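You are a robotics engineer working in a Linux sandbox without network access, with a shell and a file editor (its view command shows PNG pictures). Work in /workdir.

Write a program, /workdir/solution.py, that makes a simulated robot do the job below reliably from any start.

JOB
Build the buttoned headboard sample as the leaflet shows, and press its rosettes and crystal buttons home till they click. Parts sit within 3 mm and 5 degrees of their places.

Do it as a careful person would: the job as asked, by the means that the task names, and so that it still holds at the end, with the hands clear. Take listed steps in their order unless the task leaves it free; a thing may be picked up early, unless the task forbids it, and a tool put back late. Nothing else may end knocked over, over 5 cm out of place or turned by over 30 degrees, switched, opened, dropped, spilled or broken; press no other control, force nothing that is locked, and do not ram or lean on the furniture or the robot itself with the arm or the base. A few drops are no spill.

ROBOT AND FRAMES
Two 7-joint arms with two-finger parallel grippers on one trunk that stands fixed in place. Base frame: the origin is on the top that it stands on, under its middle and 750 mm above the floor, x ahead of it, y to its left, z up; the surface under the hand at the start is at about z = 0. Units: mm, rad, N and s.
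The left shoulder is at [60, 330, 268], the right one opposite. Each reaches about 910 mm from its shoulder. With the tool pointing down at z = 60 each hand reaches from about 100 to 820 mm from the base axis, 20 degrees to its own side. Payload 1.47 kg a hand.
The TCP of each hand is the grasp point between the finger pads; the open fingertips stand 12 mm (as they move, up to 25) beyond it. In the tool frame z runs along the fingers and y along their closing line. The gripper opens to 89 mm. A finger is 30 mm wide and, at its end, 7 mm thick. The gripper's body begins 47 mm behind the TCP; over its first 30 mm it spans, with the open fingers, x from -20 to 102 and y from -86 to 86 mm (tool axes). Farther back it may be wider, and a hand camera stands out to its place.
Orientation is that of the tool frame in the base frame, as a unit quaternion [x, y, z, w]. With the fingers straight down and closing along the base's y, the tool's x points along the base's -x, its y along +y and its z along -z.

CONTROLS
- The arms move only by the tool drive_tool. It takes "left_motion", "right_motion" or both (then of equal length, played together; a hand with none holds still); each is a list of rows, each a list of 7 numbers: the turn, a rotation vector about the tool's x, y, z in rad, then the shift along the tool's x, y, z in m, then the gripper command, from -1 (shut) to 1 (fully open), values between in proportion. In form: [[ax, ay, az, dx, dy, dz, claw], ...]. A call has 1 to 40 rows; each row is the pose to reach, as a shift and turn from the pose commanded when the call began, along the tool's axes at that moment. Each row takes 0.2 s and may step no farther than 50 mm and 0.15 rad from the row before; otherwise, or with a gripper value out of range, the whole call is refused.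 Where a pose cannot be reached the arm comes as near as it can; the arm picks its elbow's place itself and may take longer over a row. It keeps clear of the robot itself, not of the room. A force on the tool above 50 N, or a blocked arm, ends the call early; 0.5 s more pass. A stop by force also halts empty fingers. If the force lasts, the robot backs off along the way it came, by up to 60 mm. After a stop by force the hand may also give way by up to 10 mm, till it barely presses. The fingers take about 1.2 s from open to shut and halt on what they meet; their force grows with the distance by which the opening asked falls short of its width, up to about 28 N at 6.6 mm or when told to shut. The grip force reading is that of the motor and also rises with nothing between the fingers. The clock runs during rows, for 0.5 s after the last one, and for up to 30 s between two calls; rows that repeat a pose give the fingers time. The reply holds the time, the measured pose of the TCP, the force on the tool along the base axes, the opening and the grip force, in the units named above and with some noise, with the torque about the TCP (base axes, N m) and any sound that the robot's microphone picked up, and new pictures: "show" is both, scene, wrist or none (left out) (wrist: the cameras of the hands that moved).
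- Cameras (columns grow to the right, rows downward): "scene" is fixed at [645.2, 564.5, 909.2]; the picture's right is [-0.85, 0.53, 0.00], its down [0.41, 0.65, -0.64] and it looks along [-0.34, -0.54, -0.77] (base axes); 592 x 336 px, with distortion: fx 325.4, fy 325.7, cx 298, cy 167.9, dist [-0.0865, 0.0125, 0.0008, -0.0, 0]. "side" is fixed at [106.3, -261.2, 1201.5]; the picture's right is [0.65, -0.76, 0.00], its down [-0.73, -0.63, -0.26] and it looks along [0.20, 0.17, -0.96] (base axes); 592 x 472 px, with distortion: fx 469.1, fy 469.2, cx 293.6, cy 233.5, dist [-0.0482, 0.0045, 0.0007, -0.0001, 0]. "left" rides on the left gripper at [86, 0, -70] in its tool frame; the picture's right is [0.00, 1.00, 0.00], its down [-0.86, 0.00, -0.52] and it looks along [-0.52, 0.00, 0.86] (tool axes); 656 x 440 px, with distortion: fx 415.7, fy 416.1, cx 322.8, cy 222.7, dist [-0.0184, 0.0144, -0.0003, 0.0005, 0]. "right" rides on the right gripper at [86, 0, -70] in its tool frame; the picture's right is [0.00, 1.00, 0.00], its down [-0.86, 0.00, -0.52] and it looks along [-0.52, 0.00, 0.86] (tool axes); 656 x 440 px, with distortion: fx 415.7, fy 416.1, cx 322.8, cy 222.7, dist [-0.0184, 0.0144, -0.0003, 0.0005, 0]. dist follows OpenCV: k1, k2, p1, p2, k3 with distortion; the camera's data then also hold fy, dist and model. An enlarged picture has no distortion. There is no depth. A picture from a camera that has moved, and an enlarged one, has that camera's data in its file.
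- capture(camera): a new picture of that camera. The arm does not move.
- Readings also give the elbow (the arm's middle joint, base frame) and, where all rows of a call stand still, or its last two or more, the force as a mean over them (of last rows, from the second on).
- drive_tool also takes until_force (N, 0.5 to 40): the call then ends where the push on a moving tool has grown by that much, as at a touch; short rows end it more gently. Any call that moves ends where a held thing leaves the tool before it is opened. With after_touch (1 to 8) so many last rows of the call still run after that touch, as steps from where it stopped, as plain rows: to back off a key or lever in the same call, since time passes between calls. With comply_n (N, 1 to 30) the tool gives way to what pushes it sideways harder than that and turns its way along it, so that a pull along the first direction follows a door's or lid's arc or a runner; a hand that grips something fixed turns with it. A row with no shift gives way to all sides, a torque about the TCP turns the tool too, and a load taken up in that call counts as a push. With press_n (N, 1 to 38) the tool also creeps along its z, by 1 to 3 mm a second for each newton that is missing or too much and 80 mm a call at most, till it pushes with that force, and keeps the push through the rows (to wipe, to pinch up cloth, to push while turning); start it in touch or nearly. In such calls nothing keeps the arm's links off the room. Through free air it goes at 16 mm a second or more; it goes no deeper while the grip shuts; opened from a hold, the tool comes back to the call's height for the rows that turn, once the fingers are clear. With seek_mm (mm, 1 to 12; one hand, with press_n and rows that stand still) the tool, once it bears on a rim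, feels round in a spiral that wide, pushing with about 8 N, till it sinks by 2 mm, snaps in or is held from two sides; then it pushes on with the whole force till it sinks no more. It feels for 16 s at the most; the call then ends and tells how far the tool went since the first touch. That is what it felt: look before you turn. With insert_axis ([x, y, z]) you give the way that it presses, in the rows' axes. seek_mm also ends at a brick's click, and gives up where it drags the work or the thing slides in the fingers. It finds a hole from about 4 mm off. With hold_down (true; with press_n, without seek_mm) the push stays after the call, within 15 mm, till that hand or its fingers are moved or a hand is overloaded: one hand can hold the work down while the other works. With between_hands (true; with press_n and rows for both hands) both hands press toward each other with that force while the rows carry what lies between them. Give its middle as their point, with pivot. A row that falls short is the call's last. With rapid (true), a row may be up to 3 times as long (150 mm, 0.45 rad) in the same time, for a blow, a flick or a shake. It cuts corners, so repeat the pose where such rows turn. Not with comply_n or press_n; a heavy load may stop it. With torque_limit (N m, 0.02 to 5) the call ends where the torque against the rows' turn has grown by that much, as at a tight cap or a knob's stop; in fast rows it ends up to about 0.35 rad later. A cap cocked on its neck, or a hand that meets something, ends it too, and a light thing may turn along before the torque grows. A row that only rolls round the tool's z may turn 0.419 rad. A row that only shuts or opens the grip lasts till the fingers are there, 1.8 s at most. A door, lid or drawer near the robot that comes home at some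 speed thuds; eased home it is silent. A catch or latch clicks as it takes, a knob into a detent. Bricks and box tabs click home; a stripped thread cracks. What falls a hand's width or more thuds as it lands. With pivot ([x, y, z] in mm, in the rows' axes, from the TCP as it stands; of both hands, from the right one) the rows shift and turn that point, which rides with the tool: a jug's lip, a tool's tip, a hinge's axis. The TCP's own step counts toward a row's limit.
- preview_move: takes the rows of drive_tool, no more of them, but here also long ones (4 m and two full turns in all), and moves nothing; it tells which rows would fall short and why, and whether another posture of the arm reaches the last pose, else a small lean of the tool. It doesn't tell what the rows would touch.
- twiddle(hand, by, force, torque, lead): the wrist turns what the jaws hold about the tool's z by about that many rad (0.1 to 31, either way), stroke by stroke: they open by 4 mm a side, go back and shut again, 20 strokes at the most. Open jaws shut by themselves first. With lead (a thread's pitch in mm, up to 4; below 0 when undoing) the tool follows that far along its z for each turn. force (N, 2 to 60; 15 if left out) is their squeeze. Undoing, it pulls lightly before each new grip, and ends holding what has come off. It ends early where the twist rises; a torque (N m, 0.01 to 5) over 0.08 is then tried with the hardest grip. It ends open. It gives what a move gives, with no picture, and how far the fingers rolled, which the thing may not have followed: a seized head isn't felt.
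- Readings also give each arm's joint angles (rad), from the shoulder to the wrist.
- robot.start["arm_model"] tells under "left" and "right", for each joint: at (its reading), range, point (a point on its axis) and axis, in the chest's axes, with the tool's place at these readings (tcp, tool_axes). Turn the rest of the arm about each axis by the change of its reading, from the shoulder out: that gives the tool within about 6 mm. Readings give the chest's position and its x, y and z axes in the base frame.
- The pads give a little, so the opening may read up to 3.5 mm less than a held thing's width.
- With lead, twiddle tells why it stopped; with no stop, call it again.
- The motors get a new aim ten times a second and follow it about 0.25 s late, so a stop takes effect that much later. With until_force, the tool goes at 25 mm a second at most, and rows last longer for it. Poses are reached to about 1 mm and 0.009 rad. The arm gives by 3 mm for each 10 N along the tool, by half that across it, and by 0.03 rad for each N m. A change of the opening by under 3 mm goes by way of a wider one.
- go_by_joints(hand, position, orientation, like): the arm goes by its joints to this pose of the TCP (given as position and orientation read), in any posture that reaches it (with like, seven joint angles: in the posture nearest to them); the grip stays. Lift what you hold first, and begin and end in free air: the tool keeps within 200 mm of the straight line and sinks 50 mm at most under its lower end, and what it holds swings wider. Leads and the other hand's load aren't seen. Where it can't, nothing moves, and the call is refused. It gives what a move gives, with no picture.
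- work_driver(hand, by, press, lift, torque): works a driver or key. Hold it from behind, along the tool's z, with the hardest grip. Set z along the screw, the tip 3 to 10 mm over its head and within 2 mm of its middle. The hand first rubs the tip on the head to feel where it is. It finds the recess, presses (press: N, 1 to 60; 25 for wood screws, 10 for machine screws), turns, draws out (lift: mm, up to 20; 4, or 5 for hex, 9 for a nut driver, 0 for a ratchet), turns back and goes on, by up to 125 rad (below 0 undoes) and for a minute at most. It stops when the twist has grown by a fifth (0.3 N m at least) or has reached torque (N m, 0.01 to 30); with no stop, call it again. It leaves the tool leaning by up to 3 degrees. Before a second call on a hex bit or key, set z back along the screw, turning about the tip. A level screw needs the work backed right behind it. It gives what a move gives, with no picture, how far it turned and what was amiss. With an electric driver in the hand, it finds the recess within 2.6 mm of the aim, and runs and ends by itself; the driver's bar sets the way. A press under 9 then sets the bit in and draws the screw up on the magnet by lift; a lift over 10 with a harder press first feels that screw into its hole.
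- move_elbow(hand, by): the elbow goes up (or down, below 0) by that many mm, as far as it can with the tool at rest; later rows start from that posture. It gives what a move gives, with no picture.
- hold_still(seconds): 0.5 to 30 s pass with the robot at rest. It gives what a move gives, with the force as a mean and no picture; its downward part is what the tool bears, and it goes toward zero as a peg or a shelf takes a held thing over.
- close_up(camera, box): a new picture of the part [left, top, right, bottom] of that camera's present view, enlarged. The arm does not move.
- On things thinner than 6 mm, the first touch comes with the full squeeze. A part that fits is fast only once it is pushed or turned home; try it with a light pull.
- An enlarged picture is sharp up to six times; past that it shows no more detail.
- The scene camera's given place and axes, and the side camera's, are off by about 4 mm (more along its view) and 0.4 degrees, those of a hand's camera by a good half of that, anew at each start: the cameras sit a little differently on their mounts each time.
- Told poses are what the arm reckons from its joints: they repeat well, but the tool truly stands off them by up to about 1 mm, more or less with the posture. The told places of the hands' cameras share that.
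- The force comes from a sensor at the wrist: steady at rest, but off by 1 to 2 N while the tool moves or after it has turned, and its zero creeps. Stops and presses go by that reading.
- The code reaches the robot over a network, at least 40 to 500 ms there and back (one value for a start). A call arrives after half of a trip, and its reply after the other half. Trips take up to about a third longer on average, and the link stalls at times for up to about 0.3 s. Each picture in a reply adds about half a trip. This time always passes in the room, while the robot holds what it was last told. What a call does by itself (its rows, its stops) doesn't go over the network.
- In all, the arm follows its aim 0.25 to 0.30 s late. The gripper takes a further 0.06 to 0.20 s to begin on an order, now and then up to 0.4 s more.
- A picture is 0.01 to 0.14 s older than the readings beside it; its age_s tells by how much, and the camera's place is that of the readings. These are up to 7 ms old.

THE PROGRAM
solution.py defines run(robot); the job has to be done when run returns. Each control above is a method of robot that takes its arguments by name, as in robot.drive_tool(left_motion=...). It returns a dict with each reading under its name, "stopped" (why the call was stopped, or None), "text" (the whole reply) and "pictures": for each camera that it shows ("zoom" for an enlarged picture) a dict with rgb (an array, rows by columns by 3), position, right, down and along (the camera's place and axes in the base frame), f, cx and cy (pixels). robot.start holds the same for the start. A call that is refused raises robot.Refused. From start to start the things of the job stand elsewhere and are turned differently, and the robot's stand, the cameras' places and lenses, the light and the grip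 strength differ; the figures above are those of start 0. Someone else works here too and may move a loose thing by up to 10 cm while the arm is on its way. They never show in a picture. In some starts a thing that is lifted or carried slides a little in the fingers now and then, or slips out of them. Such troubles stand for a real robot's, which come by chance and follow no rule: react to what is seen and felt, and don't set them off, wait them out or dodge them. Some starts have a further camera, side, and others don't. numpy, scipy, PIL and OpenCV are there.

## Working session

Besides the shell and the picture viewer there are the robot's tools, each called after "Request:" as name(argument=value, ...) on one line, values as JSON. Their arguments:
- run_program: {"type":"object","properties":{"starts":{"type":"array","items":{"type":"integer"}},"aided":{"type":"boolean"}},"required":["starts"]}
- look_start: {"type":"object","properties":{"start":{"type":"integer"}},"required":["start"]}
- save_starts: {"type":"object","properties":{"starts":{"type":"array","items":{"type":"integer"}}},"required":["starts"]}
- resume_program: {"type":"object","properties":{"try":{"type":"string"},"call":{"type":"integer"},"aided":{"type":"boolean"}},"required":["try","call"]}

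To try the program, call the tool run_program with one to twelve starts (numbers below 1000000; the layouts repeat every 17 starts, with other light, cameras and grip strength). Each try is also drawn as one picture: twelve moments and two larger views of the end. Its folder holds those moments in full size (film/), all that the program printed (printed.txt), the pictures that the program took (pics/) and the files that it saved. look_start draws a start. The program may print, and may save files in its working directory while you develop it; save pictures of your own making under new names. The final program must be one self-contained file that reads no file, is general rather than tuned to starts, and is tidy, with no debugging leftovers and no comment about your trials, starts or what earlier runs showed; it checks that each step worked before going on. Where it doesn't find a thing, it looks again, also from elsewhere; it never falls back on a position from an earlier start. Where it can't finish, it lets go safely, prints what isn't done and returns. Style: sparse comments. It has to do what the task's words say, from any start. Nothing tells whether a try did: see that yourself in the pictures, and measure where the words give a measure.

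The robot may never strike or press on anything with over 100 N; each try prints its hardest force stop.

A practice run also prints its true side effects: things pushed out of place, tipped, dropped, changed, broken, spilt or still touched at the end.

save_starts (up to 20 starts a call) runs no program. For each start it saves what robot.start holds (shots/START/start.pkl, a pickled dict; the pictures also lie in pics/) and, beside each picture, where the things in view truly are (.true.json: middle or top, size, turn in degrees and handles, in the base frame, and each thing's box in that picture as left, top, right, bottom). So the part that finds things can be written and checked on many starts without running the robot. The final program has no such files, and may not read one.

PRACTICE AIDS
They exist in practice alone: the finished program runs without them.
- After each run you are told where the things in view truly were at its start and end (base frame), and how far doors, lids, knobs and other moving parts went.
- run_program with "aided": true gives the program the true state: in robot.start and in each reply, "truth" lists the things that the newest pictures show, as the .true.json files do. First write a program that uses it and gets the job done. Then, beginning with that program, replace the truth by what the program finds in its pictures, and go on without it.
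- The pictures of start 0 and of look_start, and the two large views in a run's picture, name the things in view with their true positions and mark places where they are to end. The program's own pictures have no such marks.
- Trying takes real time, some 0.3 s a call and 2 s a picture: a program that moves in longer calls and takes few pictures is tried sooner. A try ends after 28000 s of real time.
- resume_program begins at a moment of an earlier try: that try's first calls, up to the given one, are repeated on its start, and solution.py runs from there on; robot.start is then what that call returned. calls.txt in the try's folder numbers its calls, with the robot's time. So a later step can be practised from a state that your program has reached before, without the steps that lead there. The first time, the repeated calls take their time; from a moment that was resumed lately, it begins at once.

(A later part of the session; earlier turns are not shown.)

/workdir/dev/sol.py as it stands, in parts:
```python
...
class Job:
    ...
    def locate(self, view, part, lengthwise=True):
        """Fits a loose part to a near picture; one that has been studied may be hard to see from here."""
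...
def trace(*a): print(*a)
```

```bash
cd /workdir; cat dev/src/h_plan.py dev/src/g_arm.py dev/src/c_hand_shape.py
```

```text
# ---------------------------------------------------------------- choosing grasps

TRAVEL_HEIGHT, STEEPEST = 160.0, 1.2
BITES = {'stile': (15, 8.5), 'rail': (15, 8.5), 'rosette': (14, 9), 'pink pad': (15,), 'teal pad': (15,), 'button': (5.5,)}
# Where a fallen part can be held (height along its axis, width), and the leans that it can be laid down with (lean, cost).
HOLDS = {'button': ((BUTTON_HEAD, 30), (10, 6)), 'rosette': ((7, 28),)}
RESTS = {'button': ((0, 0.5), (1.24, 0), (1.4, 0.3), (1.57, 3), (2.57, 9)),
         'rosette': ((0, 0), (0.4, 0.3), (1.35, 5.5), (1.55, 5), (PI, 14))}
# How high the fingers must stay at a seat, and how far over it a part begins to go in.
SURFACE = {'stile': BOARD_TOP, 'rail': BOARD_TOP, 'rosette': FRAME_TOP, 'pink pad': FRAME_TOP, 'teal pad': PAD_TOP - 1,
           'button': PAD_TOP}
ENTRY = {'stile': 29, 'rail': 20, 'rosette': 11, 'pink pad': 18, 'teal pad': 23, 'button': 33}


@dataclass
class Plan:
    """How a hand takes a part; `grip` is the part's pose in the tool's axes."""
    hand: object
    part: Part
    grip: np.ndarray
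    width: int
    opening: float
    posture: np.ndarray
    cost: float


def clear_of_robot(T):
    """The pose, moved up and away from the nearest of the robot's columns till the hand has room to swing."""
    column = min(ROBOT[:3], key=lambda part: apart(part.T, T)).T
    for _ in range(8):
        if apart(column, T) > 300 or COLUMNS.hand_gap(T, 44) > 16:
            break
        T = pose((*10 * (T - column)[:2, 3] / apart(column, T), 6)) @ T
    return T


def way_out(T):
    """From a grasp: up, back along the fingers, and on to the height of travel."""
    lifted = raised(T, 30)
    backed = lifted @ pose((0, 0, -50))
    return [T, lifted, backed, clear_of_robot(raised(backed, max(0, TRAVEL_HEIGHT - backed[2, 3])))]


def slant(T):
    return np.arccos(np.clip(-T[2, 2], -1, 1))


def lowest_finger(T, *openings):
    return min(apply(T, finger_points(round(opening)))[:, 2].min() for opening in openings)


def plain_grips(part):
    """Ways to hold a part from its top, as (awkwardness, the tool's pose in the part's axes, width)."""
    _, width, height = np.round(part.shape.size)
    across = np.arctan2(part.T[2, 1], part.T[2, 0])
    spins = across + np.arange(24) * PI / 12 if part.kind in ROUND else (0, PI)
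    shifts = (0,) if part.kind == 'rosette' else (0, -7, 7) if part.kind == 'button' else (0, -15, 15, -30, 30, -45, 45)
    tilts = (0, -0.15, 0.15, -0.3, 0.3, -0.45, 0.45) + (-0.6, 0.6) * (part.kind == 'button')
    for spin, tilt, shift, bite in product(spins, tilts, shifts, BITES[part.kind]):
        R = downward(spin, tilt)
        if part.kind == 'button':
            tip = np.array([0, 0, BUTTON_HEAD]) + R @ (shift, 0, bite + abs(tilt) * 2)
        else:
            tip = np.array([shift, 0, height - bite + FINGER_HALF * abs(np.sin(tilt))])
        tool = pose(tip - fingertip(width) * R[:, 2], R)
        if slant(part.T @ tool) < 1.0 and lowest_finger(part.T @ tool, width) > 1.5:
            awkward = 4 * abs(tilt) + 1.5 * slant(part.T @ tool) + abs(shift) / (12 if part.kind == 'button' else 30)
            yield awkward + (BITES[part.kind][0] - bite) / 6, tool, width


def fallen_grips(part):
    """The same for a round part on its side or its head."""
    across, floor = np.arctan2(part.T[2, 1], part.T[2, 0]), min(part.lowest, 1) if part.lowest < 5 else part.lowest - 3
    for spin, tilt, (height, width) in product(across + np.arange(24) * PI / 12, np.arange(-21, 21) * 0.15, HOLDS[part.kind]):
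        R, on_stem = downward(spin, tilt), width < 10
        T = part.T @ pose(R=R)
        if slant(T) > STEEPEST or abs(T[2, 1]) > 0.55 or on_stem and abs(tilt) < 1.2:
            continue
        bite = 6 + 6 * np.cos(tilt) ** 3 if on_stem else 5.5
        for shift in (0, -3, 3, -6, 6, -9, 9):
            tool = pose((0, 0, height) + R @ (shift, 0, bite - fingertip(width)), R)
            if lowest_finger(part.T @ tool, width, width + 16) > max(floor, 0) + 1.5:
                yield 1.7 * slant(T) ** 2 + 2 * abs(T[2, 1]) + abs(shift) / 9 + 0.5 * on_stem, tool, width
                break


def centred(kind, grip):
    """The grip once the closing fingers have squared the part up between them."""
    middle = Part(kind, grip).middle
    face = grip[1, :3] * ((1, 1, 0) if kind in ROUND else (0, 1, 0))
    turn = Rotation.from_rotvec(np.cross(grip[:3, :3] @ face / np.linalg.norm(face), (0, 1, 0))).as_matrix()
    return pose(middle * (1, 0, 1), turn) @ pose(-middle) @ grip


def cramped(gap):
    return np.inf if gap < 1.2 else 3 * max(0.0, 1 - gap / 9) ** 2


def pick_room(obstacles, part, grip, width):
    """The cost of the lack of room for this grasp, and the opening to come in with."""
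    way = way_out(part.T @ inv(grip))
    options = [(cramped(obstacles.hand_gap(way[0], width + more)) + cost, width + more) for more, cost in ((16, 0), (11, 0.3), (6, 1))]
    cost, opening = min(options)
    if np.isfinite(cost):
        steps = [raised(way[0], 15), way[1], way[2], way[3]]
        cost = max(cost, cramped(min(obstacles.hand_gap(T, opening) for T in steps)))
        cost += cramped(8 + min(obstacles.gap(apply(T @ grip, part.shape.cloud)) for T in steps[1:]))
    return cost, opening


def put_choice(arm, like, obstacles, grip, width, goals, limit=np.inf):
    """The cheapest of the goals (cost, pose) for a part held like this: (cost, pose, posture)."""
    best = (np.inf, None, None)
    for cost, goal in sorted(goals, key=lambda goal: goal[0]):
        if cost < min(best[0] - 0.3, limit):
            way = way_out(goal @ inv(grip))
            posture, strain = arm.best_posture(way[-1], way[0], like)
            if strain < 6 and cost + strain < best[0]:
                cost += strain + cramped(min(obstacles.hand_gap(T, width + 10) for T in way))
                best = min(best, (cost, goal, posture), key=lambda option: option[0])
    return best


def best_plan(hands, part, pick_obstacles, put_obstacles, goals, barred):
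    """The cheapest way to bring the part to one of the poses that goals(grip, width) offers, or None."""
    best, fallen = None, part.kind in ROUND and part.lean > 0.6
    for awkward, tool, width in sorted((fallen_grips if fallen else plain_grips)(part), key=lambda way: way[0]):
        T, grip = part.T @ tool, inv(tool)
        offered = goals(grip, width) if awkward < (best.cost if best else 24) else []
        for hand in hands if offered else ():
            limit = best.cost - 0.1 if best else 24
            failed = [np.linalg.norm(turn_between(T, U)) for other, U in barred if other is hand and apart(T, U) < 25]
            if min(failed, default=PI) < 0.35:
                continue
            posture, strain = hand.arm.best_posture(way_out(T)[-1], T)
            cost = awkward + strain + 0.3 * hand.parked + hand.effort(part.middle) / 2 + 1.2 * len(failed)
            if strain > 6 or cost + min(goal[0] for goal in offered) > limit:
                continue
            room, opening = pick_room(pick_obstacles, part, grip, width)
            cost += room + put_choice(hand.arm, posture, put_obstacles, grip, width, offered, limit - cost - room)[0]
            if cost < limit:
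                best = Plan(hand, part, grip, width, opening, posture, cost)
    return best


def release_height(kind, T, width):
    """How high over its seat a part is let go, if the tool is at T with the part home."""
    return max(SURFACE[kind] + 1 - lowest_finger(T, width), 2.5 if kind in ROUND else -1)


def seat_goals(board, seat):
    """A seat's poses that look alike; those are cheap in which the camera hangs over the board's inside."""
    poses = [board.T @ seat.T @ flat(0, 0, 0, spin) for spin in (np.arange(12) * PI / 6 if seat.kind in ROUND else (0, PI))]
    inward = board.T[:2, 3] - poses[0][:2, 3]

    def goals(grip, width):
        release = release_height(seat.kind, poses[0] @ inv(grip), width)
        if slant(inv(grip)) > 0.8 or release > ENTRY[seat.kind] - 3:
            return []
        if seat.kind not in ROUND:
            return [(0.0, T) for T in poses]
        return [(0.7 * abs(0.3 + (T @ inv(grip))[:2, 0] @ inward / 160) + 1.2 * max(0, release - 8), T) for T in poses]
    return goals


def rest_goals(hands, obstacles, kind, spots):
    """Poses on free spots of the table in which a part can be laid down, to be taken anew."""
    length, width, _ = SHAPES[kind].size
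    ground, places = slab(length + 40, width + 60, 5, 30), {}
    for lean, cost in RESTS.get(kind, ((0, 0),)):
        options = []
        for (x, y), yaw in product(spots, np.arange(12) * PI / 6):
            again = pose((x, y, 30), downward(yaw, -min(lean, 1.05) * (lean > 0.6)))
            room = min(obstacles.gap(apply(flat(x, y, 0, yaw), lattice(zip(ground.min(0), ground.max(0)), 20))),
                       obstacles.hand_gap(raised(again, 10), 44))
            if room > 3:
                strains = sorted(min(hand.arm.best_posture(way_out(again)[-1], again)[1], 6) for hand in hands)
                options.append((cost + cramped(room / 2) + strains[0] + 0.15 * strains[1], flat(x, y, 0, yaw)))
        places[lean] = sorted(options, key=lambda option: option[0])[:30]

    def goals(grip, held):
        offered = []
        for lean, side in product(places, (-1, 1)):
            lying = Part(kind, pose(R=ry(lean) @ rz(side * PI / 2 - np.arctan2(grip[1, 1], grip[1, 0]))))
            lying = lying.moved((0, 0, lying.middle[2] - lying.lowest))
            drop = max(0, 1.5 - lowest_finger(lying.T @ inv(grip), held))
            T = raised(lying.T, drop) @ inv(grip)
            if drop < 11 and slant(T) < STEEPEST and apply(T, body_points(44))[:, 2].min() > 10:
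                offered += [(cost + 0.15 * drop + 1.5 * slant(T) ** 2, place @ T @ grip) for cost, place in places[lean]]
        return offered
    return goals


# ---------------------------------------------------------------- arms

UPPER_ARM, FOREARM, WRIST = np.array([52.5, 0, 293.0]), np.array([-77.5, 0, 342.5]), np.array([-76.0, 0, 246.8])
FLANGE = np.diag([-1.0, -1.0, 1.0])


class Arm:
    """Kinematics of one arm, and the choice among the postures that reach a pose."""

    def __init__(self, model, chest):
        self.shoulder = np.array(model['point'][0]) + np.round(chest)
        self.low, self.high = np.array(model['range']).T
        up = np.sign(model['axis'][0][2])
        self.sign = np.array([up, 1, up, 1, up, 1, up])

    def joints_at(self, q):
        """Elbow, wrist and the tool's axes and place for joint angles q."""
        q = (q * self.sign).T
        upper = rz(q[0]) @ ry(q[1]) @ rz(q[2])
        fore = upper @ ry(q[3])
        hand = fore @ rz(q[4]) @ ry(q[5])
        elbow = self.shoulder + upper @ UPPER_ARM
        wrist = elbow + fore @ FOREARM
        return elbow, wrist, hand @ rz(q[6]) @ FLANGE, wrist + hand @ WRIST

    def postures(self, T):
        q7 = np.radians(np.arange(-171, 172, 3.0))
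        hand = T[:3, :3] @ FLANGE @ rz(-q7)
        wrist = T[:3, 3] - self.shoulder - hand @ WRIST
        a, b = np.linalg.norm(UPPER_ARM), np.linalg.norm(FOREARM)
        bend = ((wrist ** 2).sum(1) - a * a - b * b) / (2 * a * b)
        q4 = np.arccos(np.clip(bend, -1, 1)) + np.arctan2(*UPPER_ARM[::2]) - np.arctan2(*FOREARM[::2])
        in_fore = ry(-q4) @ UPPER_ARM + FOREARM
        in_hand = np.einsum('nji,nj->ni', hand, wrist)
        ok = np.tile((np.abs(bend) < 0.985) & (np.abs(in_hand[:, 1]) < np.abs(in_fore[:, 0])), 2)
        if not ok.any():
            return np.zeros((0, 7))
        q5 = np.arcsin(np.clip(-in_hand[:, 1] / in_fore[:, 0], -1, 1))
        q5 = np.r_[q5, wrap(PI - q5)][ok]
        q4, q7, hand, in_fore, in_hand = (np.concatenate([v, v])[ok] for v in (q4, q7, hand, in_fore, in_hand))
        q6 = wrap(np.arctan2(np.cos(q5) * in_fore[:, 0], in_fore[:, 2]) - np.arctan2(in_hand[:, 0], in_hand[:, 2]))
        upper = hand @ ry(-q6) @ rz(-q5) @ ry(-q4)
        k = np.where(upper[:, 2, 0] < 0, 1.0, -1.0)
        q1, q3 = np.arctan2(k * upper[:, 1, 2], k * upper[:, 0, 2]), np.arctan2(k * upper[:, 2, 1], -k * upper[:, 2, 0])
        q = np.stack([q1, k * np.arccos(np.clip(upper[:, 2, 2], -1, 1)), q3, q4, q5, q6, q7], 1) * self.sign
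        return q[((q > self.low + 0.05) & (q < self.high - 0.05)).all(1)]

    def strain(self, q):
        elbow, wrist, _, _ = self.joints_at(q)
        e, w = (elbow - self.shoulder).T, (wrist - self.shoulder).T
        sideways = (e[0] * w[1] - e[1] * w[0]) / np.maximum(np.hypot(w[0], w[1]), 1)
        near_end = np.maximum(0, 0.35 - np.minimum(q - self.low, self.high - q))
        return ((sideways / 130) ** 2 + 15 * (near_end ** 2).sum(1) + 0.15 * q[:, 2] ** 2 + 0.8 * (np.abs(q[:, 4]) > 1.5)
                + 20 * np.maximum(0, 0.95 - q[:, 3]) ** 2 + 20 * np.maximum(0, 0.3 - np.abs(q[:, 5])) ** 2
                + np.maximum(0, 100 - e[2]) / 20 + 3 * np.maximum(0, -0.8 - q[:, 1]))

    def best_posture(self, T, then=None, like=None):
        """The easiest posture at T and its strain; from it the tool can go straight to `then`, and the wrist lies as in `like`."""
        first = self.postures(T) if np.linalg.norm(T[:3, 3] - self.shoulder) < 900 else np.zeros((0, 7))
        if like is not None:
            first = first[(np.abs(first[:, 4] - like[4]) < 1.4) & (first[:, 5] * like[5] > 0)]
        last = self.postures(then) if then is not None and len(first) else first
        if not len(last):
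            return None, np.inf
        steps = np.linalg.norm(first[:, None] - last[None], axis=2)
        strain = (self.strain(first) + self.strain(last)[steps.argmin(1)]) / 2 + 8 * np.maximum(0, steps.min(1) - 0.9)
        return first[strain.argmin()], strain.min()


# ---------------------------------------------------------------- the hand's shape, and room for it

MOUNT = pose((85.7, 0, -70.26), square_up([(0, 1, 0), (-0.856, 0, -0.517), (-0.517, 0, 0.856)]))
FULL_OPENING, FINGER_HALF = 89.0, 15.5


def fingertip(opening):
    """How far the fingertips stand beyond the TCP; they swing on links 55 mm long."""
    return np.sqrt(55.0 ** 2 - (opening / 2 - 9.0) ** 2) - 30.0


def finger_blocks(opening, layers=((FINGER_HALF, 7.5, 0, 50), (9, 15, 9, 55))):
    tip = fingertip(opening)
    return [((-half, half), (side * opening / 2, side * (opening / 2 + thick)), (tip - top, tip - low))
            for side in (-1, 1) for half, thick, low, top in layers]


@lru_cache(None)
def finger_points(opening):
    return np.vstack([lattice(block, 8) for block in finger_blocks(opening)])


@lru_cache(None)
def body_points(opening):
    blocks = finger_blocks(opening, ((17, 26, 46, 70),)) + [
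        ((-20, 20), (-60, 60), (-77, -47)), ((-36, 36), (-52, 52), (-150, -77)), ((62, 103), (-23, 23), (-100, -59))]
    return np.vstack([lattice(block, 24) for block in blocks] + [turned((45, -130), (58, -170), (58, -230), (58, -290))[::2]])


class Obstacles:
    def __init__(self, parts):
        solids = [(inv(part.T @ pose(middle)), half, radius) for part in parts for middle, half, radius in part.shape.bounds]
        self.into, self.half, self.radius = (np.array(column) for column in zip(*solids))

    def distances(self, points, which):
        into, radius = self.into[which], self.radius[which, None]
        out = np.abs(points @ into[:, :3, :3].transpose(0, 2, 1) + into[:, None, :3, 3]) - self.half[which, None]
        x, y, z = out[..., 0] + radius, out[..., 1] + radius, out[..., 2]
        side = np.hypot(np.maximum(x, 0), np.maximum(y, 0)) + np.minimum(np.maximum(x, y), 0) - radius
        return np.hypot(np.maximum(side, 0), np.maximum(z, 0)) + np.minimum(np.maximum(side, z), 0)

    def gap(self, points):
        """How near the points come to any obstacle; 40 mm counts as far."""
        middle = points.mean(0)
        near = self.distances(middle[None], slice(None))[:, 0] < np.linalg.norm(points - middle, axis=1).max() + 40
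        return self.distances(points, near).min(initial=40.0)

    def hand_gap(self, T, opening):
        """Room for the hand at T; its body needs more of it than the fingers do."""
        body = apply(T, body_points(opening))
        return min(self.gap(apply(T, finger_points(opening))), self.gap(body) - 3, body[:, 2].min() - 8)


COLUMNS = Obstacles(ROBOT)
```

Request:
run_program(starts=[2,12,3,10,1,6], aided=true)

```text
start 2: the program ran to its end; ended at 1620 s after 740 calls; force stops 0; side effects: none; picture: runs/020_start2/film.png
truly, at the start (base frame, mm): plywood backboard middle [373.0, 238.0, 24.0], turned -91.0 degrees; short stile middle [345.0, 55.0, 9.0], turned 0.0 degrees; long rail middle [320.0, -71.0, 9.0], turned 0.0 degrees; short stile middle [404.0, -245.0, 9.0], turned -160.0 degrees; long rail middle [295.0, -123.0, 9.0], turned -1.0 degrees; pink velvet pad middle [288.0, 519.0, 13.0], turned -77.0 degrees; teal velvet pad middle [49.0, 457.0, 13.0], turned -72.0 degrees; teal velvet pad middle [461.0, 745.0, 13.0], turned -77.0 degrees; pink velvet pad middle [439.0, 504.0, 13.0], turned -180.0 degrees; corner rosette middle [277.0, 660.0, 9.0], turned -124.0 degrees; corner rosette middle [601.0, 599.0, 9.0], turned -14.0 degrees; corner rosette middle [249.0, 775.0, 9.0], turned 23.0 degrees; corner rosette middle [533.0, 552.0, 9.0], turned -117.0 degrees; crystal stud button middle [49.0, 551.0, 25.0], turned 25.0 degrees; crystal stud button middle [200.0, 430.0, 25.0], turned -52.0 degrees; crystal stud button middle [205.0, 231.0, 23.0], turned -19.0 degrees
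truly, at the end (base frame, mm): plywood backboard middle [373.0, 238.0, 24.0], turned -91.0 degrees; short stile middle [376.0, 368.0, 27.0], turned 179.0 degrees; long rail middle [473.0, 236.0, 27.0], turned 89.0 degrees; short stile middle [371.0, 109.0, 27.0], turned 179.0 degrees; long rail middle [274.0, 241.0, 27.0], turned 89.0 degrees; pink velvet pad middle [370.0, 154.0, 31.0], turned 89.0 degrees; teal velvet pad middle [372.0, 210.0, 31.0], turned -91.0 degrees; teal velvet pad middle [372.0, 267.0, 31.0], turned 89.0 degrees; pink velvet pad middle [374.0, 323.0, 31.0], turned 89.0 degrees; corner rosette middle [277.0, 370.0, 45.0], turned -154.0 degrees; corner rosette middle [469.0, 107.0, 45.0], turned 136.0 degrees; corner rosette middle [271.0, 112.0, 45.0], turned -127.0 degrees; corner rosette middle [475.0, 365.0, 45.0], turned -87.0 degrees; crystal stud button middle [413.0, 322.0, 31.0], turned 53.0 degrees; crystal stud button middle [337.0, 324.0, 31.0], turned -19.0 degrees; crystal stud button middle [336.0, 267.0, 31.0], turned 167.0 degrees

start 12: the program ran to its end; ended at 1409 s after 696 calls; force stops 0; side effects: none; picture: runs/020_start12/film.png
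truly, at the start (base frame, mm): plywood backboard middle [465.0, -6.0, 24.0], turned -85.0 degrees; short stile middle [435.0, -194.0, 9.0], turned 1.0 degrees; long rail middle [415.0, -324.0, 9.0], turned -2.0 degrees; short stile middle [312.0, -262.0, 9.0], turned 2.0 degrees; long rail middle [414.0, -442.0, 9.0], turned -170.0 degrees; pink velvet pad middle [365.0, 257.0, 13.0], turned 5.0 degrees; teal velvet pad middle [280.0, 275.0, 13.0], turned 0.0 degrees; teal velvet pad middle [457.0, 248.0, 13.0], turned -3.0 degrees; pink velvet pad middle [541.0, 275.0, 13.0], turned 0.0 degrees; corner rosette middle [739.0, 268.0, 9.0], turned 83.0 degrees; corner rosette middle [660.0, 402.0, 9.0], turned -103.0 degrees; corner rosette middle [178.0, 361.0, 9.0], turned 86.0 degrees; corner rosette middle [560.0, 459.0, 9.0], turned 54.0 degrees; crystal stud button middle [131.0, 206.0, 25.0], turned 159.0 degrees; crystal stud button middle [313.0, 100.0, 15.0], turned 8.0 degrees; crystal stud button middle [217.0, 42.0, 25.0], turned 20.0 degrees
truly, at the end (base frame, mm): plywood backboard middle [465.0, -6.0, 24.0], turned -85.0 degrees; short stile middle [477.0, -135.0, 27.0], turned 5.0 degrees; long rail middle [365.0, -16.0, 27.0], turned 95.0 degrees; short stile middle [452.0, 123.0, 27.0], turned 6.0 degrees; long rail middle [564.0, 4.0, 27.0], turned -85.0 degrees; pink velvet pad middle [456.0, 79.0, 31.0], turned 96.0 degrees; teal velvet pad middle [468.0, -34.0, 31.0], turned 95.0 degrees; teal velvet pad middle [461.0, 22.0, 31.0], turned -84.0 degrees; pink velvet pad middle [473.0, -90.0, 31.0], turned 95.0 degrees; corner rosette middle [575.0, -125.0, 45.0], turned -155.0 degrees; corner rosette middle [551.0, 132.0, 45.0], turned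 -62.0 degrees; corner rosette middle [354.0, 113.0, 45.0], turned -59.0 degrees; corner rosette middle [378.0, -144.0, 45.0], turned -92.0 degrees; crystal stud button middle [494.0, 82.0, 31.0], turned 8.0 degrees; crystal stud button middle [313.0, 100.0, 15.0], turned 8.0 degrees; crystal stud button middle [500.0, 26.0, 31.0], turned -36.0 degrees

start 3: the program ran to its end; ended at 1481 s after 710 calls; force stops 0; side effects: none; picture: runs/020_start3/film.png
truly, at the start (base frame, mm): plywood backboard middle [390.0, 145.0, 24.0], turned -88.0 degrees; short stile middle [399.0, -83.0, 9.0], turned 0.0 degrees; long rail middle [348.0, -336.0, 9.0], turned 13.0 degrees; short stile middle [404.0, -136.0, 9.0], turned 180.0 degrees; long rail middle [341.0, -215.0, 9.0], turned -176.0 degrees; pink velvet pad middle [320.0, 400.0, 13.0], turned 1.0 degrees; teal velvet pad middle [46.0, 472.0, 13.0], turned -177.0 degrees; teal velvet pad middle [403.0, 422.0, 13.0], turned 5.0 degrees; pink velvet pad middle [571.0, 518.0, 13.0], turned 170.0 degrees; corner rosette middle [223.0, 364.0, 9.0], turned 43.0 degrees; corner rosette middle [482.0, 511.0, 9.0], turned 37.0 degrees; corner rosette middle [483.0, 370.0, 9.0], turned 127.0 degrees; corner rosette middle [244.0, 511.0, 9.0], turned -2.0 degrees; crystal stud button middle [160.0, 393.0, 25.0], turned -52.0 degrees; crystal stud button middle [148.0, 176.0, 25.0], turned 40.0 degrees; crystal stud button middle [230.0, 196.0, 31.0], turned 90.0 degrees
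truly, at the end (base frame, mm): plywood backboard middle [391.0, 145.0, 24.0], turned -88.0 degrees; short stile middle [387.0, 275.0, 27.0], turned 2.0 degrees; long rail middle [291.0, 142.0, 27.0], turned 92.0 degrees; short stile middle [395.0, 16.0, 27.0], turned -178.0 degrees; long rail middle [490.0, 149.0, 27.0], turned -88.0 degrees; pink velvet pad middle [388.0, 230.0, 31.0], turned 92.0 degrees; teal velvet pad middle [392.0, 118.0, 31.0], turned 92.0 degrees; teal velvet pad middle [390.0, 174.0, 31.0], turned 92.0 degrees; pink velvet pad middle [393.0, 60.0, 31.0], turned 92.0 degrees; corner rosette middle [296.0, 13.0, 45.0], turned -134.0 degrees; corner rosette middle [485.0, 278.0, 45.0], turned 68.0 degrees; corner rosette middle [494.0, 20.0, 45.0], turned -82.0 degrees; corner rosette middle [287.0, 271.0, 45.0], turned -36.0 degrees; crystal stud button middle [426.0, 231.0, 31.0], turned -52.0 degrees; crystal stud button middle [352.0, 172.0, 31.0], turned 101.0 degrees; crystal stud button middle [428.0, 175.0, 31.0], turned 32.0 degrees

start 10: the program ran to its end; ended at 1571 s after 1187 calls; force stops 0; side effects: none; picture: runs/020_start10/film.png
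truly, at the start (base frame, mm): plywood backboard middle [467.0, 9.0, 24.0], turned -85.0 degrees; short stile middle [452.0, -201.0, 9.0], turned -4.0 degrees; long rail middle [442.0, -317.0, 9.0], turned 3.0 degrees; short stile middle [445.0, -258.0, 9.0], turned 0.0 degrees; long rail middle [413.0, -444.0, 9.0], turned 171.0 degrees; pink velvet pad middle [156.0, 39.0, 13.0], turned 13.0 degrees; teal velvet pad middle [319.0, 297.0, 13.0], turned -132.0 degrees; teal velvet pad middle [456.0, 273.0, 13.0], turned 6.0 degrees; pink velvet pad middle [540.0, 283.0, 13.0], turned -2.0 degrees; corner rosette middle [339.0, 520.0, 9.0], turned 147.0 degrees; corner rosette middle [649.0, 294.0, 9.0], turned -114.0 degrees; corner rosette middle [389.0, 469.0, 9.0], turned -7.0 degrees; corner rosette middle [465.0, 511.0, 9.0], turned -25.0 degrees; crystal stud button middle [172.0, 254.0, 25.0], turned -56.0 degrees; crystal stud button middle [303.0, 118.0, 23.0], turned -173.0 degrees; crystal stud button middle [279.0, 55.0, 31.0], turned 90.0 degrees
truly, at the end (base frame, mm): plywood backboard middle [468.0, 9.0, 24.0], turned -85.0 degrees; short stile middle [457.0, 138.0, 27.0], turned 5.0 degrees; long rail middle [567.0, 19.0, 27.0], turned 95.0 degrees; short stile middle [479.0, -120.0, 27.0], turned 5.0 degrees; long rail middle [368.0, 0.0, 27.0], turned -85.0 degrees; pink velvet pad middle [476.0, -75.0, 31.0], turned 95.0 degrees; teal velvet pad middle [472.0, -19.0, 31.0], turned -85.0 degrees; teal velvet pad middle [465.0, 37.0, 31.0], turned 95.0 degrees; pink velvet pad middle [460.0, 93.0, 31.0], turned -85.0 degrees; corner rosette middle [358.0, 129.0, 45.0], turned 123.0 degrees; corner rosette middle [578.0, -111.0, 45.0],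 turned 40.0 degrees; corner rosette middle [380.0, -128.0, 45.0], turned -153.0 degrees; corner rosette middle [555.0, 146.0, 45.0], turned 9.0 degrees; crystal stud button middle [498.0, 97.0, 31.0], turned 131.0 degrees; crystal stud button middle [422.0, 90.0, 31.0], turned -174.0 degrees; crystal stud button middle [427.0, 34.0, 31.0], turned 159.0 degrees

start 1: the program ran to its end; ended at 1780 s after 809 calls; force stops 0; side effects: none; picture: runs/020_start1/film.png
truly, at the start (base frame, mm): plywood backboard middle [465.0, -7.0, 24.0], turned -84.0 degrees; short stile middle [445.0, -195.0, 9.0], turned 0.0 degrees; long rail middle [510.0, -337.0, 9.0], turned 9.0 degrees; short stile middle [393.0, -246.0, 9.0], turned -1.0 degrees; long rail middle [334.0, -417.0, 9.0], turned -1.0 degrees; pink velvet pad middle [350.0, 256.0, 13.0], turned -1.0 degrees; teal velvet pad middle [264.0, 335.0, 13.0], turned 4.0 degrees; teal velvet pad middle [291.0, 509.0, 13.0], turned 62.0 degrees; pink velvet pad middle [562.0, 298.0, 13.0], turned -172.0 degrees; corner rosette middle [420.0, 387.0, 9.0], turned -39.0 degrees; corner rosette middle [85.0, 229.0, 9.0], turned 130.0 degrees; corner rosette middle [473.0, 280.0, 9.0], turned -25.0 degrees; corner rosette middle [612.0, 467.0, 9.0], turned 131.0 degrees; crystal stud button middle [185.0, 133.0, 25.0], turned -115.0 degrees; crystal stud button middle [264.0, 81.0, 25.0], turned -49.0 degrees; crystal stud button middle [145.0, 194.0, 25.0], turned 70.0 degrees
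truly, at the end (base frame, mm): plywood backboard middle [465.0, -7.0, 24.0], turned -84.0 degrees; short stile middle [477.0, -136.0, 27.0], turned 6.0 degrees; long rail middle [564.0, 3.0, 27.0], turned 96.0 degrees; short stile middle [452.0, 122.0, 27.0], turned 6.0 degrees; long rail middle [366.0, -16.0, 27.0], turned 96.0 degrees; pink velvet pad middle [458.0, 78.0, 31.0], turned 96.0 degrees; teal velvet pad middle [467.0, -35.0, 31.0], turned 96.0 degrees; teal velvet pad middle [462.0, 22.0, 31.0], turned 96.0 degrees; pink velvet pad middle [474.0, -91.0, 31.0], turned -84.0 degrees; corner rosette middle [354.0, 112.0, 45.0], turned -64.0 degrees; corner rosette middle [379.0, -145.0, 45.0], turned 162.0 degrees; corner rosette middle [576.0, -126.0, 45.0], turned 130.0 degrees; corner rosette middle [551.0, 131.0, 45.0], turned 164.0 degrees; crystal stud button middle [419.0, 73.0, 31.0], turned -140.0 degrees; crystal stud button middle [500.0, 25.0, 31.0], turned -112.0 degrees; crystal stud button middle [495.0, 81.0, 31.0], turned -12.0 degrees

start 6: the program ran to its end; ended at 1611 s after 721 calls; force stops 0; side effects: none; picture: runs/020_start6/film.png
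truly, at the start (base frame, mm): plywood backboard middle [468.0, 5.0, 24.0], turned -95.0 degrees; short stile middle [445.0, -193.0, 9.0], turned -6.0 degrees; long rail middle [310.0, -324.0, 9.0], turned 175.0 degrees; short stile middle [445.0, -258.0, 9.0], turned 0.0 degrees; long rail middle [470.0, -418.0, 9.0], turned -14.0 degrees; pink velvet pad middle [373.0, 259.0, 13.0], turned 4.0 degrees; teal velvet pad middle [283.0, 283.0, 13.0], turned -4.0 degrees; teal velvet pad middle [472.0, 290.0, 13.0], turned 1.0 degrees; pink velvet pad middle [409.0, 451.0, 13.0], turned -104.0 degrees; corner rosette middle [598.0, 236.0, 9.0], turned 152.0 degrees; corner rosette middle [238.0, 449.0, 9.0], turned -121.0 degrees; corner rosette middle [549.0, 399.0, 9.0], turned 55.0 degrees; corner rosette middle [605.0, 384.0, 9.0], turned -5.0 degrees; crystal stud button middle [143.0, 189.0, 25.0], turned -10.0 degrees; crystal stud button middle [197.0, 201.0, 25.0], turned -24.0 degrees; crystal stud button middle [282.0, 137.0, 31.0], turned 86.0 degrees
truly, at the end (base frame, mm): plywood backboard middle [468.0, 5.0, 24.0], turned -95.0 degrees; short stile middle [479.0, 134.0, 27.0], turned -5.0 degrees; long rail middle [369.0, 13.0, 27.0], turned -95.0 degrees; short stile middle [457.0, -124.0, 27.0], turned -5.0 degrees; long rail middle [567.0, -4.0, 27.0], turned 85.0 degrees; pink velvet pad middle [462.0, -80.0, 31.0], turned 85.0 degrees; teal velvet pad middle [466.0, -23.0, 31.0], turned -95.0 degrees; teal velvet pad middle [470.0, 33.0, 31.0], turned 85.0 degrees; pink velvet pad middle [476.0, 90.0, 31.0], turned -95.0 degrees; corner rosette middle [556.0, -132.0, 45.0], turned -62.0 degrees; corner rosette middle [359.0, -115.0, 45.0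], turned -1.0 degrees; corner rosette middle [380.0, 142.0, 45.0], turned 20.0 degrees; corner rosette middle [578.0, 125.0, 45.0], turned -130.0 degrees; crystal stud button middle [508.0, 30.0, 31.0], turned 105.0 degrees; crystal stud button middle [513.0, 86.0, 31.0], turned 120.0 degrees; crystal stud button middle [437.0, 92.0, 31.0], turned 54.0 degrees
```

```bash
cd /workdir; cat > dev/brief.sh <<'EOF'
#!/bin/bash
# brief.sh RUNPREFIX : the unusual lines of each try
for d in $(ls -dv /workdir/runs/$1_start*); do echo "== $(basename $d)"
grep -E -v '^\[[0-9]+\] +(found .*True|survey|calibrated|board \[|locate.*True|at grasp|in hand|track|inspect|pick|via|HEARD snap|SETBACK|insert .*False|press .*snap|step |bed |follow|fingers|round|long)' $d/trace.txt | cut -c1-${2:-190} | head -${3:-24}; done
EOF
bash dev/brief.sh 020 200 40
```

```text
== 020_start1
[93]    swung [0.3, 0.33, 0.4, 0.38, 0.31, 0.51, 0.4, 0.61, 0.72, 0.68, 0.68, 0.53, 0.19, 0.21, 0.17, 0.14, 0.14, 0.15]
[166] insert rail off [-0.1  0.1] height 19.7 release -1.0 True
[174] insert rail off [-0.2  1.9] height 19.8 release -1.0 True
[184] insert rail off [ 1.5 -2.1] height 4.9 release -1.0 True
rosette: the rosette slipped out
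[333] STOPPED drive_tool stopped in row 1 (left hand): the held thing left the tool; the commanded pose is now the measured one
[344] suspects rosette [(array([ 80. , 233.6,   9. ]), 0.93)]
[356] study rosette [ 83.  233.6   9. ] 0.92 -> [ 82.9 229.5  13.7] lean 1.48 low -1.0 score 0.63 True 4
[369] refused [107.6 217.8 160.3] [ 0.7 -0.2  0.1  2.6 -3.  -1.1 -2.9] [ 396.1 -198.2  160. ] [ 0.8  0.7 -0.   1.3 -2.4 -0.8  1.9]
[373] set down rosette [ 395.5 -241.2   48.7] lean 0.41 slant 0.66
[389] board again [-0.8 -0.   0. ] share 0.76
[389] suspects rosette [(array([ 395.5, -244.2,    9. ]), 0.99), (array([ 407.5, -115.2,   27. ]), 0.51), (array([ 536.5, -100.2,   45. ]), 0.49), (array([554.5, -49.2,   9. ]), 0.44)]
[398] study rosette [ 395.5 -241.2    9. ] 1.00 -> [ 394.8 -242.7    9.4] lean 0.00 low 0.4 score 0.74 True 4
[719] insert button off [ 0.6 -0.1] height 10.2 release 3.7 True
[740] preview right hand would fall short: row 1, 2, 3, 4, 5 (row 1: the arm would meet the other arm; short by 7.0 mm and 0.017 rad; another posture of the arm reaches the last pose)
button: the arm can't get down to the button
[741] refused [ 22.7 753.6 330.1] [-1.7 -0.2  0.1  1.9  0.   1.4 -0.9] [149.2 189.9 166. ] [ 0.3 -0.6  0.4  2.7 -2.8 -1.   0.3]
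[742] refused [327.6 599.6 300.1] [-0.8 -0.3 -0.   2.2 -0.   1.3 -0.5] [149.2 189.9 166. ] [ 0.3 -0.6  0.4  2.7 -2.8 -1.   0.3]
button: no free way
[753] refused [143.7 194.1 159.5] [ 0.2 -0.6  0.5  2.7 -2.8 -1.   0.8] [494.   80.8 160. ] [ 0.8  0.8 -0.6  1.2 -2.7 -1.2 -0.8]
[768] insert button off [0.1 0.3] height 10.3 release 2.5 True
[778] insert button off [0.1 0.1] height 10.4 release 2.5 True
[787] insert button off [ 1.  -0.7] height 10.3 release 2.5 True
The headboard is built.
cpu 93
== 020_start2
[389] preview left hand would fall short: row 3, 4, 5, 6 (row 3: the arm would meet the robot's body; short by 23.0 mm and 0.0 rad; no clear posture reaches the last pose from here; it does with the t
teal pad: the arm can't get down to the teal pad
[389] refused [ 77.7 476.4 166.2] [-0.6 -0.7 -0.5  2.7  2.8 -1.  -0.5] [120.9 481.5 160. ] [-0.9 -0.7  0.   2.8 -0.2  1.4 -0.5]
[402]    swung [0.55, 0.47, 0.48, 0.48, 0.51, 0.42, 0.47, 0.35, 0.62, 0.59, 0.54, 0.55, 0.27, 0.51, 0.51, 0.57, 0.41, 0.39]
[604] locate button [201.6 225.8  46.2] moved [ 3.1 -5.5 -0. ] score 0.24 alike 1.00 False
button: the button isn't as it was
[615] board again [0.2 0.1 0. ] share 0.60
[615] suspects button [(array([200.5, 230.3,  40.2]), 0.89), (array([ 53.5, 233.3,  10.2]), 0.5), (array([  2.5, 287.3,  40.2]), 0.37), (array([209.5,  59.3,  10.2]), 0.34)]
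[615] refused [288.5  68.8 299.7] [ 1.  -0.1  0.1  1.9  0.   1.3  2.6] [215.5 256.3 170.2] [ 1.3  0.5 -0.   1.5  0.   1.1  0.3]
[616] refused [264.4 169.3 239.6] [ 1.2  0.2 -0.1  1.7  0.   1.2  1.4] [215.5 256.3 170.2] [ 1.3  0.5 -0.   1.5  0.   1.1  0.3]
[623] refused [179.  114.3 299.8] [ 1.3 -0.1  0.   1.9 -0.   1.3 -1. ] [240.5 299.6 170.2] [ 1.3  0.7  0.1  1.2 -0.   1.2  0.3]
[623] refused [179.  114.3 299.8] [ 1.3 -0.1  0.   1.9 -0.   1.3 -1. ] [215.5 256.3 240.2] [ 1.3  0.5 -0.   1.4  0.   1.3  0.3]
[623] refused [179.  114.3 299.8] [ 1.3 -0.1  0.   1.9 -0.   1.3 -1. ] [198.3 189.3 240. ] [ 1.4  0.2 -0.2  1.7  0.   1.2 -0.4]
[623] refused [179.  114.3 299.8] [ 1.3 -0.1  0.   1.9 -0.   1.3 -1. ] [198.3 189.3 320. ] [ 1.5  0.2 -0.2  1.5  0.   1.4 -0.4]
[624] refused [179.1 114.3 299.5] [ 1.3 -0.1  0.   1.9  0.   1.3 -0.5] [215.5 256.3 240.2] [ 1.3  0.5 -0.   1.4  0.   1.3  0.3]
[624] refused [179.1 114.3 299.5] [ 1.3 -0.1  0.   1.9  0.   1.3 -0.5] [226.5 245.3 170.2] [ 1.2  0.5  0.1  1.6 -0.   1.1  0.8]
[625] refused [204.3 185.9 240. ] [ 1.4  0.2 -0.1  1.7  0.   1.2  0.1] [226.5 245.3 170.2] [ 1.2  0.5  0.1  1.6 -0.   1.1  0.8]
[627] refused [200.5 200.1 170.4] [ 1.6  0.3 -0.4  1.8  0.1  1.   2.8] [240.5 299.6 240.2] [ 1.3  0.7  0.1  1.  -0.   1.4  0.3]
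[627] refused [200.5 200.1 170.4] [ 1.6  0.3 -0.4  1.8  0.1  1.   2.8] [210.7 262.8 240. ] [ 1.3  0.5  0.   1.3 -0.   1.3  1.6]
[628] refused [300.6 262.3 239.6] [ 1.2  0.6 -0.1  1.1  0.   1.4  1.4] [240.5 299.6 240.2] [ 1.3  0.7  0.1  1.  -0.   1.4  0.3]
[630] study button [203.5 233.3  40.2] 0.91 -> [198.8 232.2  36.7] lean 0.41 low -1.4 score 0.69 True 4
[630] refused [269.4 270.4 170.1] [ 1.2  0.6  0.1  1.3 -0.1  1.2  0.7] [191.3 232.8 160. ] [ 1.4  0.4  0.   1.7 -0.1  1.   1.5]
[630] refused [269.4 270.4 170.1] [ 1.2  0.6  0.1  1.3 -0.1  1.2  0.7] [228.4 255.1 240. ] [ 1.3  0.5 -0.   1.4 -0.1  1.3  1.1]
[631] refused [228.3 254.5 319.7] [ 1.3  0.5  0.1  1.1 -0.1  1.5  1.1] [191.3 232.8 160. ] [ 1.4  0.4  0.   1.7 -0.1  1.   1.5]
button: no free way
[650] insert button off [ 0.6 -0.6] height 10.7 release 7.7 True
[656] insert button off [-0.5 -0.3] height 10.9 release 7.7 True
[662] insert button off [0.6 0.6] height 11.1 release 7.7 True
[668] insert button off [ 0.5 -1.4] height 10.8 release 7.7 True
[677] insert button off [-0.6  1.2] height 10.6 release 7.7 True
The headboard is built.
cpu 166
== 020_start3
[346] STOPPED drive_tool stopped in row 4 (left hand): the held thing left the tool; the commanded pose is now the measured one
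pink pad: the pink pad slipped out
[360] board again [-0.5 -1.1  0. ] share 0.78
[360] suspects pink pad [(array([320.6, 401.2,  12.5]), 0.98)]
[369] study pink pad [320.6 401.2  12.5] 0.98 -> [319.8 400.4  12.7] lean 0.00 low 0.1 score 0.81 True 4
[460]    swung [0.32, 0.33, 0.33, 0.24, 0.29, 0.18, 0.31, 0.19, 0.23, 0.29, 0.59, 0.51, 0.49, 0.57, 0.26, 0.24, 0.22, 0.34]
[464]    swung [0.33, 0.33, 0.4, 0.24, 0.42, 0.31, 0.44, 0.34, 0.62, 0.6, 0.42, 0.34, 0.27, 0.22, 0.29, 0.29, 0.25, 0.29]
[651] refused [ 23.1 753.9 330.4] [-1.7 -0.2  0.   1.9  0.   1.4 -0.9] [167.7 400.6 160. ] [-1.6 -0.6  0.7  2.7 -2.8 -1.1  2.7]
[652] refused [335.2 827.  319.6] [-2.5 -0.7  1.3  2.3 -1.4 -0.1  1.3] [167.7 400.6 160. ] [-1.6 -0.6  0.7  2.7 -2.8 -1.1  2.7]
button: no free way
The headboard is built.
cpu 113
== 020_start6
[425] press height 16.9 True []
[427] press height 16.6 True []
teal pad: the teal pad isn't home
[444] board again [ 0.5 -0.7  0. ] share 0.58
[444] suspects teal pad [(array([467.2, -20.7,  48.5]), 0.88)]
[453] study teal pad [467.2 -20.7  48.5] 0.88 -> [466.7 -22.2  48.2] lean 0.01 low 34.7 score 0.79 True 4
The headboard is built.
cpu 66
== 020_start10
[76]   found button [ 765.1 -135.8   40.2] 0.28 False
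[419] locate button [297.4 121.6  46.2] moved [ 0.6  2.6 -0. ] score 0.24 alike 0.98 False
button: the button isn't as it was
[430] board again [ 0.3 -0.6  0. ] share 0.64
[430] suspects button [(array([301.7, 118. ,  40.2]), 0.88), (array([340.7, 112. ,  40.2]), 0.43), (array([193.7, 253. ,  40.2]), 0.37), (array([166.7, 253. ,  52.2]), 0.34)]
[439] study button [298.7 118.   40.2] 0.84 -> [297.7 119.6  36.9] lean 0.42 low -1.1 score 0.81 True 4
[530] insert button off [ 0.4 -1.1] height 11.4 release 3.5 True
[652] preview left hand would fall short: row 2, 3, 4 (row 2: the arm would meet the robot's body; short by 8.0 mm and 0.0 rad; no clear posture reaches the last pose from here; it does with the tool 
button: the arm can't get down to the button
[677] insert button off [0.1 0.3] height 11.4 release 7.5 True
[689] insert button off [-0.2  0.1] height 11.2 release 7.5 True
[699] insert button off [-0.3  0.6] height 11.2 release 7.5 True
[711] insert button off [1.3 0. ] height 11.1 release 7.5 True
[722] insert button off [-1.   0.5] height 11.4 release 7.5 True
[732] insert button off [1.3 1. ] height 11.3 release 7.5 True
[751] refused [513.6 -72.1 171.8] [ 0.6  0.2 -0.1  1.9  0.   1.   2.5] [180.9 248.5 166. ] [ 1.4  0.5 -0.   1.6  0.   1.1  2.4]
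[752] refused [387.4 121.3 240.7] [ 1.   0.3 -0.   1.6  0.   1.2  2.5] [180.9 248.5 166. ] [ 1.4  0.5 -0.   1.6  0.   1.1  2.4]
button: no free way
[763] refused [180.4 248.  166.2] [-0.1 -0.6  0.4  2.7 -2.8 -1.   2.2] [497.8  97.5 160. ] [ 0.8  0.7 -0.6  1.3 -2.8 -1.2 -0.7]
[768] refused [498.1  98.2 218.2] [ 0.8  0.7 -0.6  1.2 -2.8 -1.4 -0.7] [328.7  61.3 300. ] [ 0.8 -0.3 -0.   2.2 -0.   1.3 -2.6]
[768] refused [498.1  98.2 218.2] [ 0.8  0.7 -0.6  1.2 -2.8 -1.4 -0.7] [385.3   4.7 300. ] [ 0.8 -0.1 -0.   1.9 -0.   1.3 -1.6]
[768] refused [498.1  98.2 218.2] [ 0.8  0.7 -0.6  1.2 -2.8 -1.4 -0.7] [458.4 100.  300. ] [ 0.5 -0.1  0.   1.9 -0.   1.3 -1.6]
[768] refused [498.1  98.2 218.2] [ 0.8  0.7 -0.6  1.2 -2.8 -1.4 -0.7] [290.  -68.4 300. ] [ 1.  -0.1 -0.   1.9 -0.   1.3 -1.6]
[768] refused [498.1  98.2 218.2] [ 0.8  0.7 -0.6  1.2 -2.8 -1.4 -0.7] [385.3   4.7 300. ] [ 0.8 -0.1 -0.   1.9 -0.   1.3 -2.1]
[768] refused [498.1  98.2 218.2] [ 0.8  0.7 -0.6  1.2 -2.8 -1.4 -0.7] [ 179.1 -114.3  300. ] [ 1.3 -0.1 -0.   1.9 -0.   1.3 -1.6]
[768] refused [498.1  98.2 218.2] [ 0.8  0.7 -0.6  1.2 -2.8 -1.4 -0.7] [385.3   4.7 300. ] [ 0.8 -0.1 -0.   1.9 -0.   1.3 -1. ]
[768] refused [498.1  98.2 218.2] [ 0.8  0.7 -0.6  1.2 -2.8 -1.4 -0.7] [328.7  61.3 300. ] [ 0.8 -0.3 -0.   2.2 -0.   1.3 -1.6]
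[768] refused [498.1  98.2 218.2] [ 0.8  0.7 -0.6  1.2 -2.8 -1.4 -0.7] [458.4 100.  300. ] [ 0.5 -0.1 -0.   1.9 -0.   1.3 -2.1]
[768] refused [498.1  98.2 218.2] [ 0.8  0.7 -0.6  1.2 -2.8 -1.4 -0.7] [290.  -68.4 300. ] [ 1.  -0.1 -0.   1.9 -0.   1.3 -2.1]
[768] refused [498.1  98.2 218.2] [ 0.8  0.7 -0.6  1.2 -2.8 -1.4 -0.7] [458.4 100.  300. ] [ 0.5 -0.1 -0.   1.9 -0.   1.3 -1. ]
[768] refused [498.1  98.2 218.2] [ 0.8  0.7 -0.6  1.2 -2.8 -1.4 -0.7] [290.  -68.4 300. ] [ 1.  -0.1 -0.   1.9 -0.   1.3 -1. ]
[768] refused [498.1  98.2 218.2] [ 0.8  0.7 -0.6  1.2 -2.8 -1.4 -0.7] [389.1 140.  300. ] [ 0.5 -0.3  0.   2.2 -0.   1.3 -1.6]
[768] refused [498.1  98.2 218.2] [ 0.8  0.7 -0.6  1.2 -2.8 -1.4 -0.7] [250.    0.9 300. ] [ 1.  -0.3 -0.   2.2 -0.   1.3 -1.6]
[768] refused [498.1  98.2 218.2] [ 0.8  0.7 -0.6  1.2 -2.8 -1.4 -0.7] [ 179.1 -114.3  300. ] [ 1.3 -0.1 -0.   1.9 -0.   1.3 -2.1]
[768] refused [498.1  98.2 218.2] [ 0.8  0.7 -0.6  1.2 -2.8 -1.4 -0.7] [385.3   4.7 300. ] [ 0.8 -0.1 -0.   1.9 -0.   1.3 -2.6]
[768] refused [498.1  98.2 218.2] [ 0.8  0.7 -0.6  1.2 -2.8 -1.4 -0.7] [328.7  61.3 300. ] [ 0.8 -0.3 -0.   2.2 -0.   1.3 -2.1]
[768] refused [498.1  98.2 218.2] [ 0.8  0.7 -0.6  1.2 -2.8 -1.4 -0.7] [ 179.1 -114.3  300. ] [ 1.3 -0.1 -0.   1.9 -0.   1.3 -1. ]
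[768] refused [498.1  98.2 218.2] [ 0.8  0.7 -0.6  1.2 -2.8 -1.4 -0.7] [385.3   4.7 300. ] [ 0.8 -0.1 -0.   1.9 -0.   1.3 -0.5]
[768] refused [498.1  98.2 218.2] [ 0.8  0.7 -0.6  1.2 -2.8 -1.4 -0.7] [427.1 231.6 300. ] [ 0.3 -0.3 -0.   2.2 -0.   1.3 -1.6]
[768] refused [498.1  98.2 218.2] [ 0.8  0.7 -0.6  1.2 -2.8 -1.4 -0.7] [158.4 -37.1 300. ] [ 1.3 -0.3 -0.   2.2 -0.   1.3 -1.6]
== 020_start12
[76] suspects button [(array([320. ,  85.9,  10.2]), 0.63), (array([236. , -85.1,  10.2]), 0.57), (array([ 767. , -160.1,   40.2]), 0.53), (array([ 767. , -190.1,   52.2]), 0.52)]
[85] study button [320.   88.9  10.2] 0.67 -> [315.8  86.2  15. ] lean 1.56 low 0.1 score 0.64 True 4
[121] insert stile off [-0.5  0.7] height 19.0 release -1.0 True
[133] insert stile off [0.1 0.8] height 20.7 release -1.0 True
[154] insert stile off [-0.3 -1.1] height 5.4 release -1.0 True
[668] refused [134.  197.2 166.5] [ 1.9 -0.6 -0.5  2.7  2.8 -1.   1.4] [495.5  81.8 160. ] [ 0.2  0.8  0.5  1.2  2.8 -1.2 -2. ]
Stopped: no hand gets at a button.
Not seated: 1 x button
cpu 93
```

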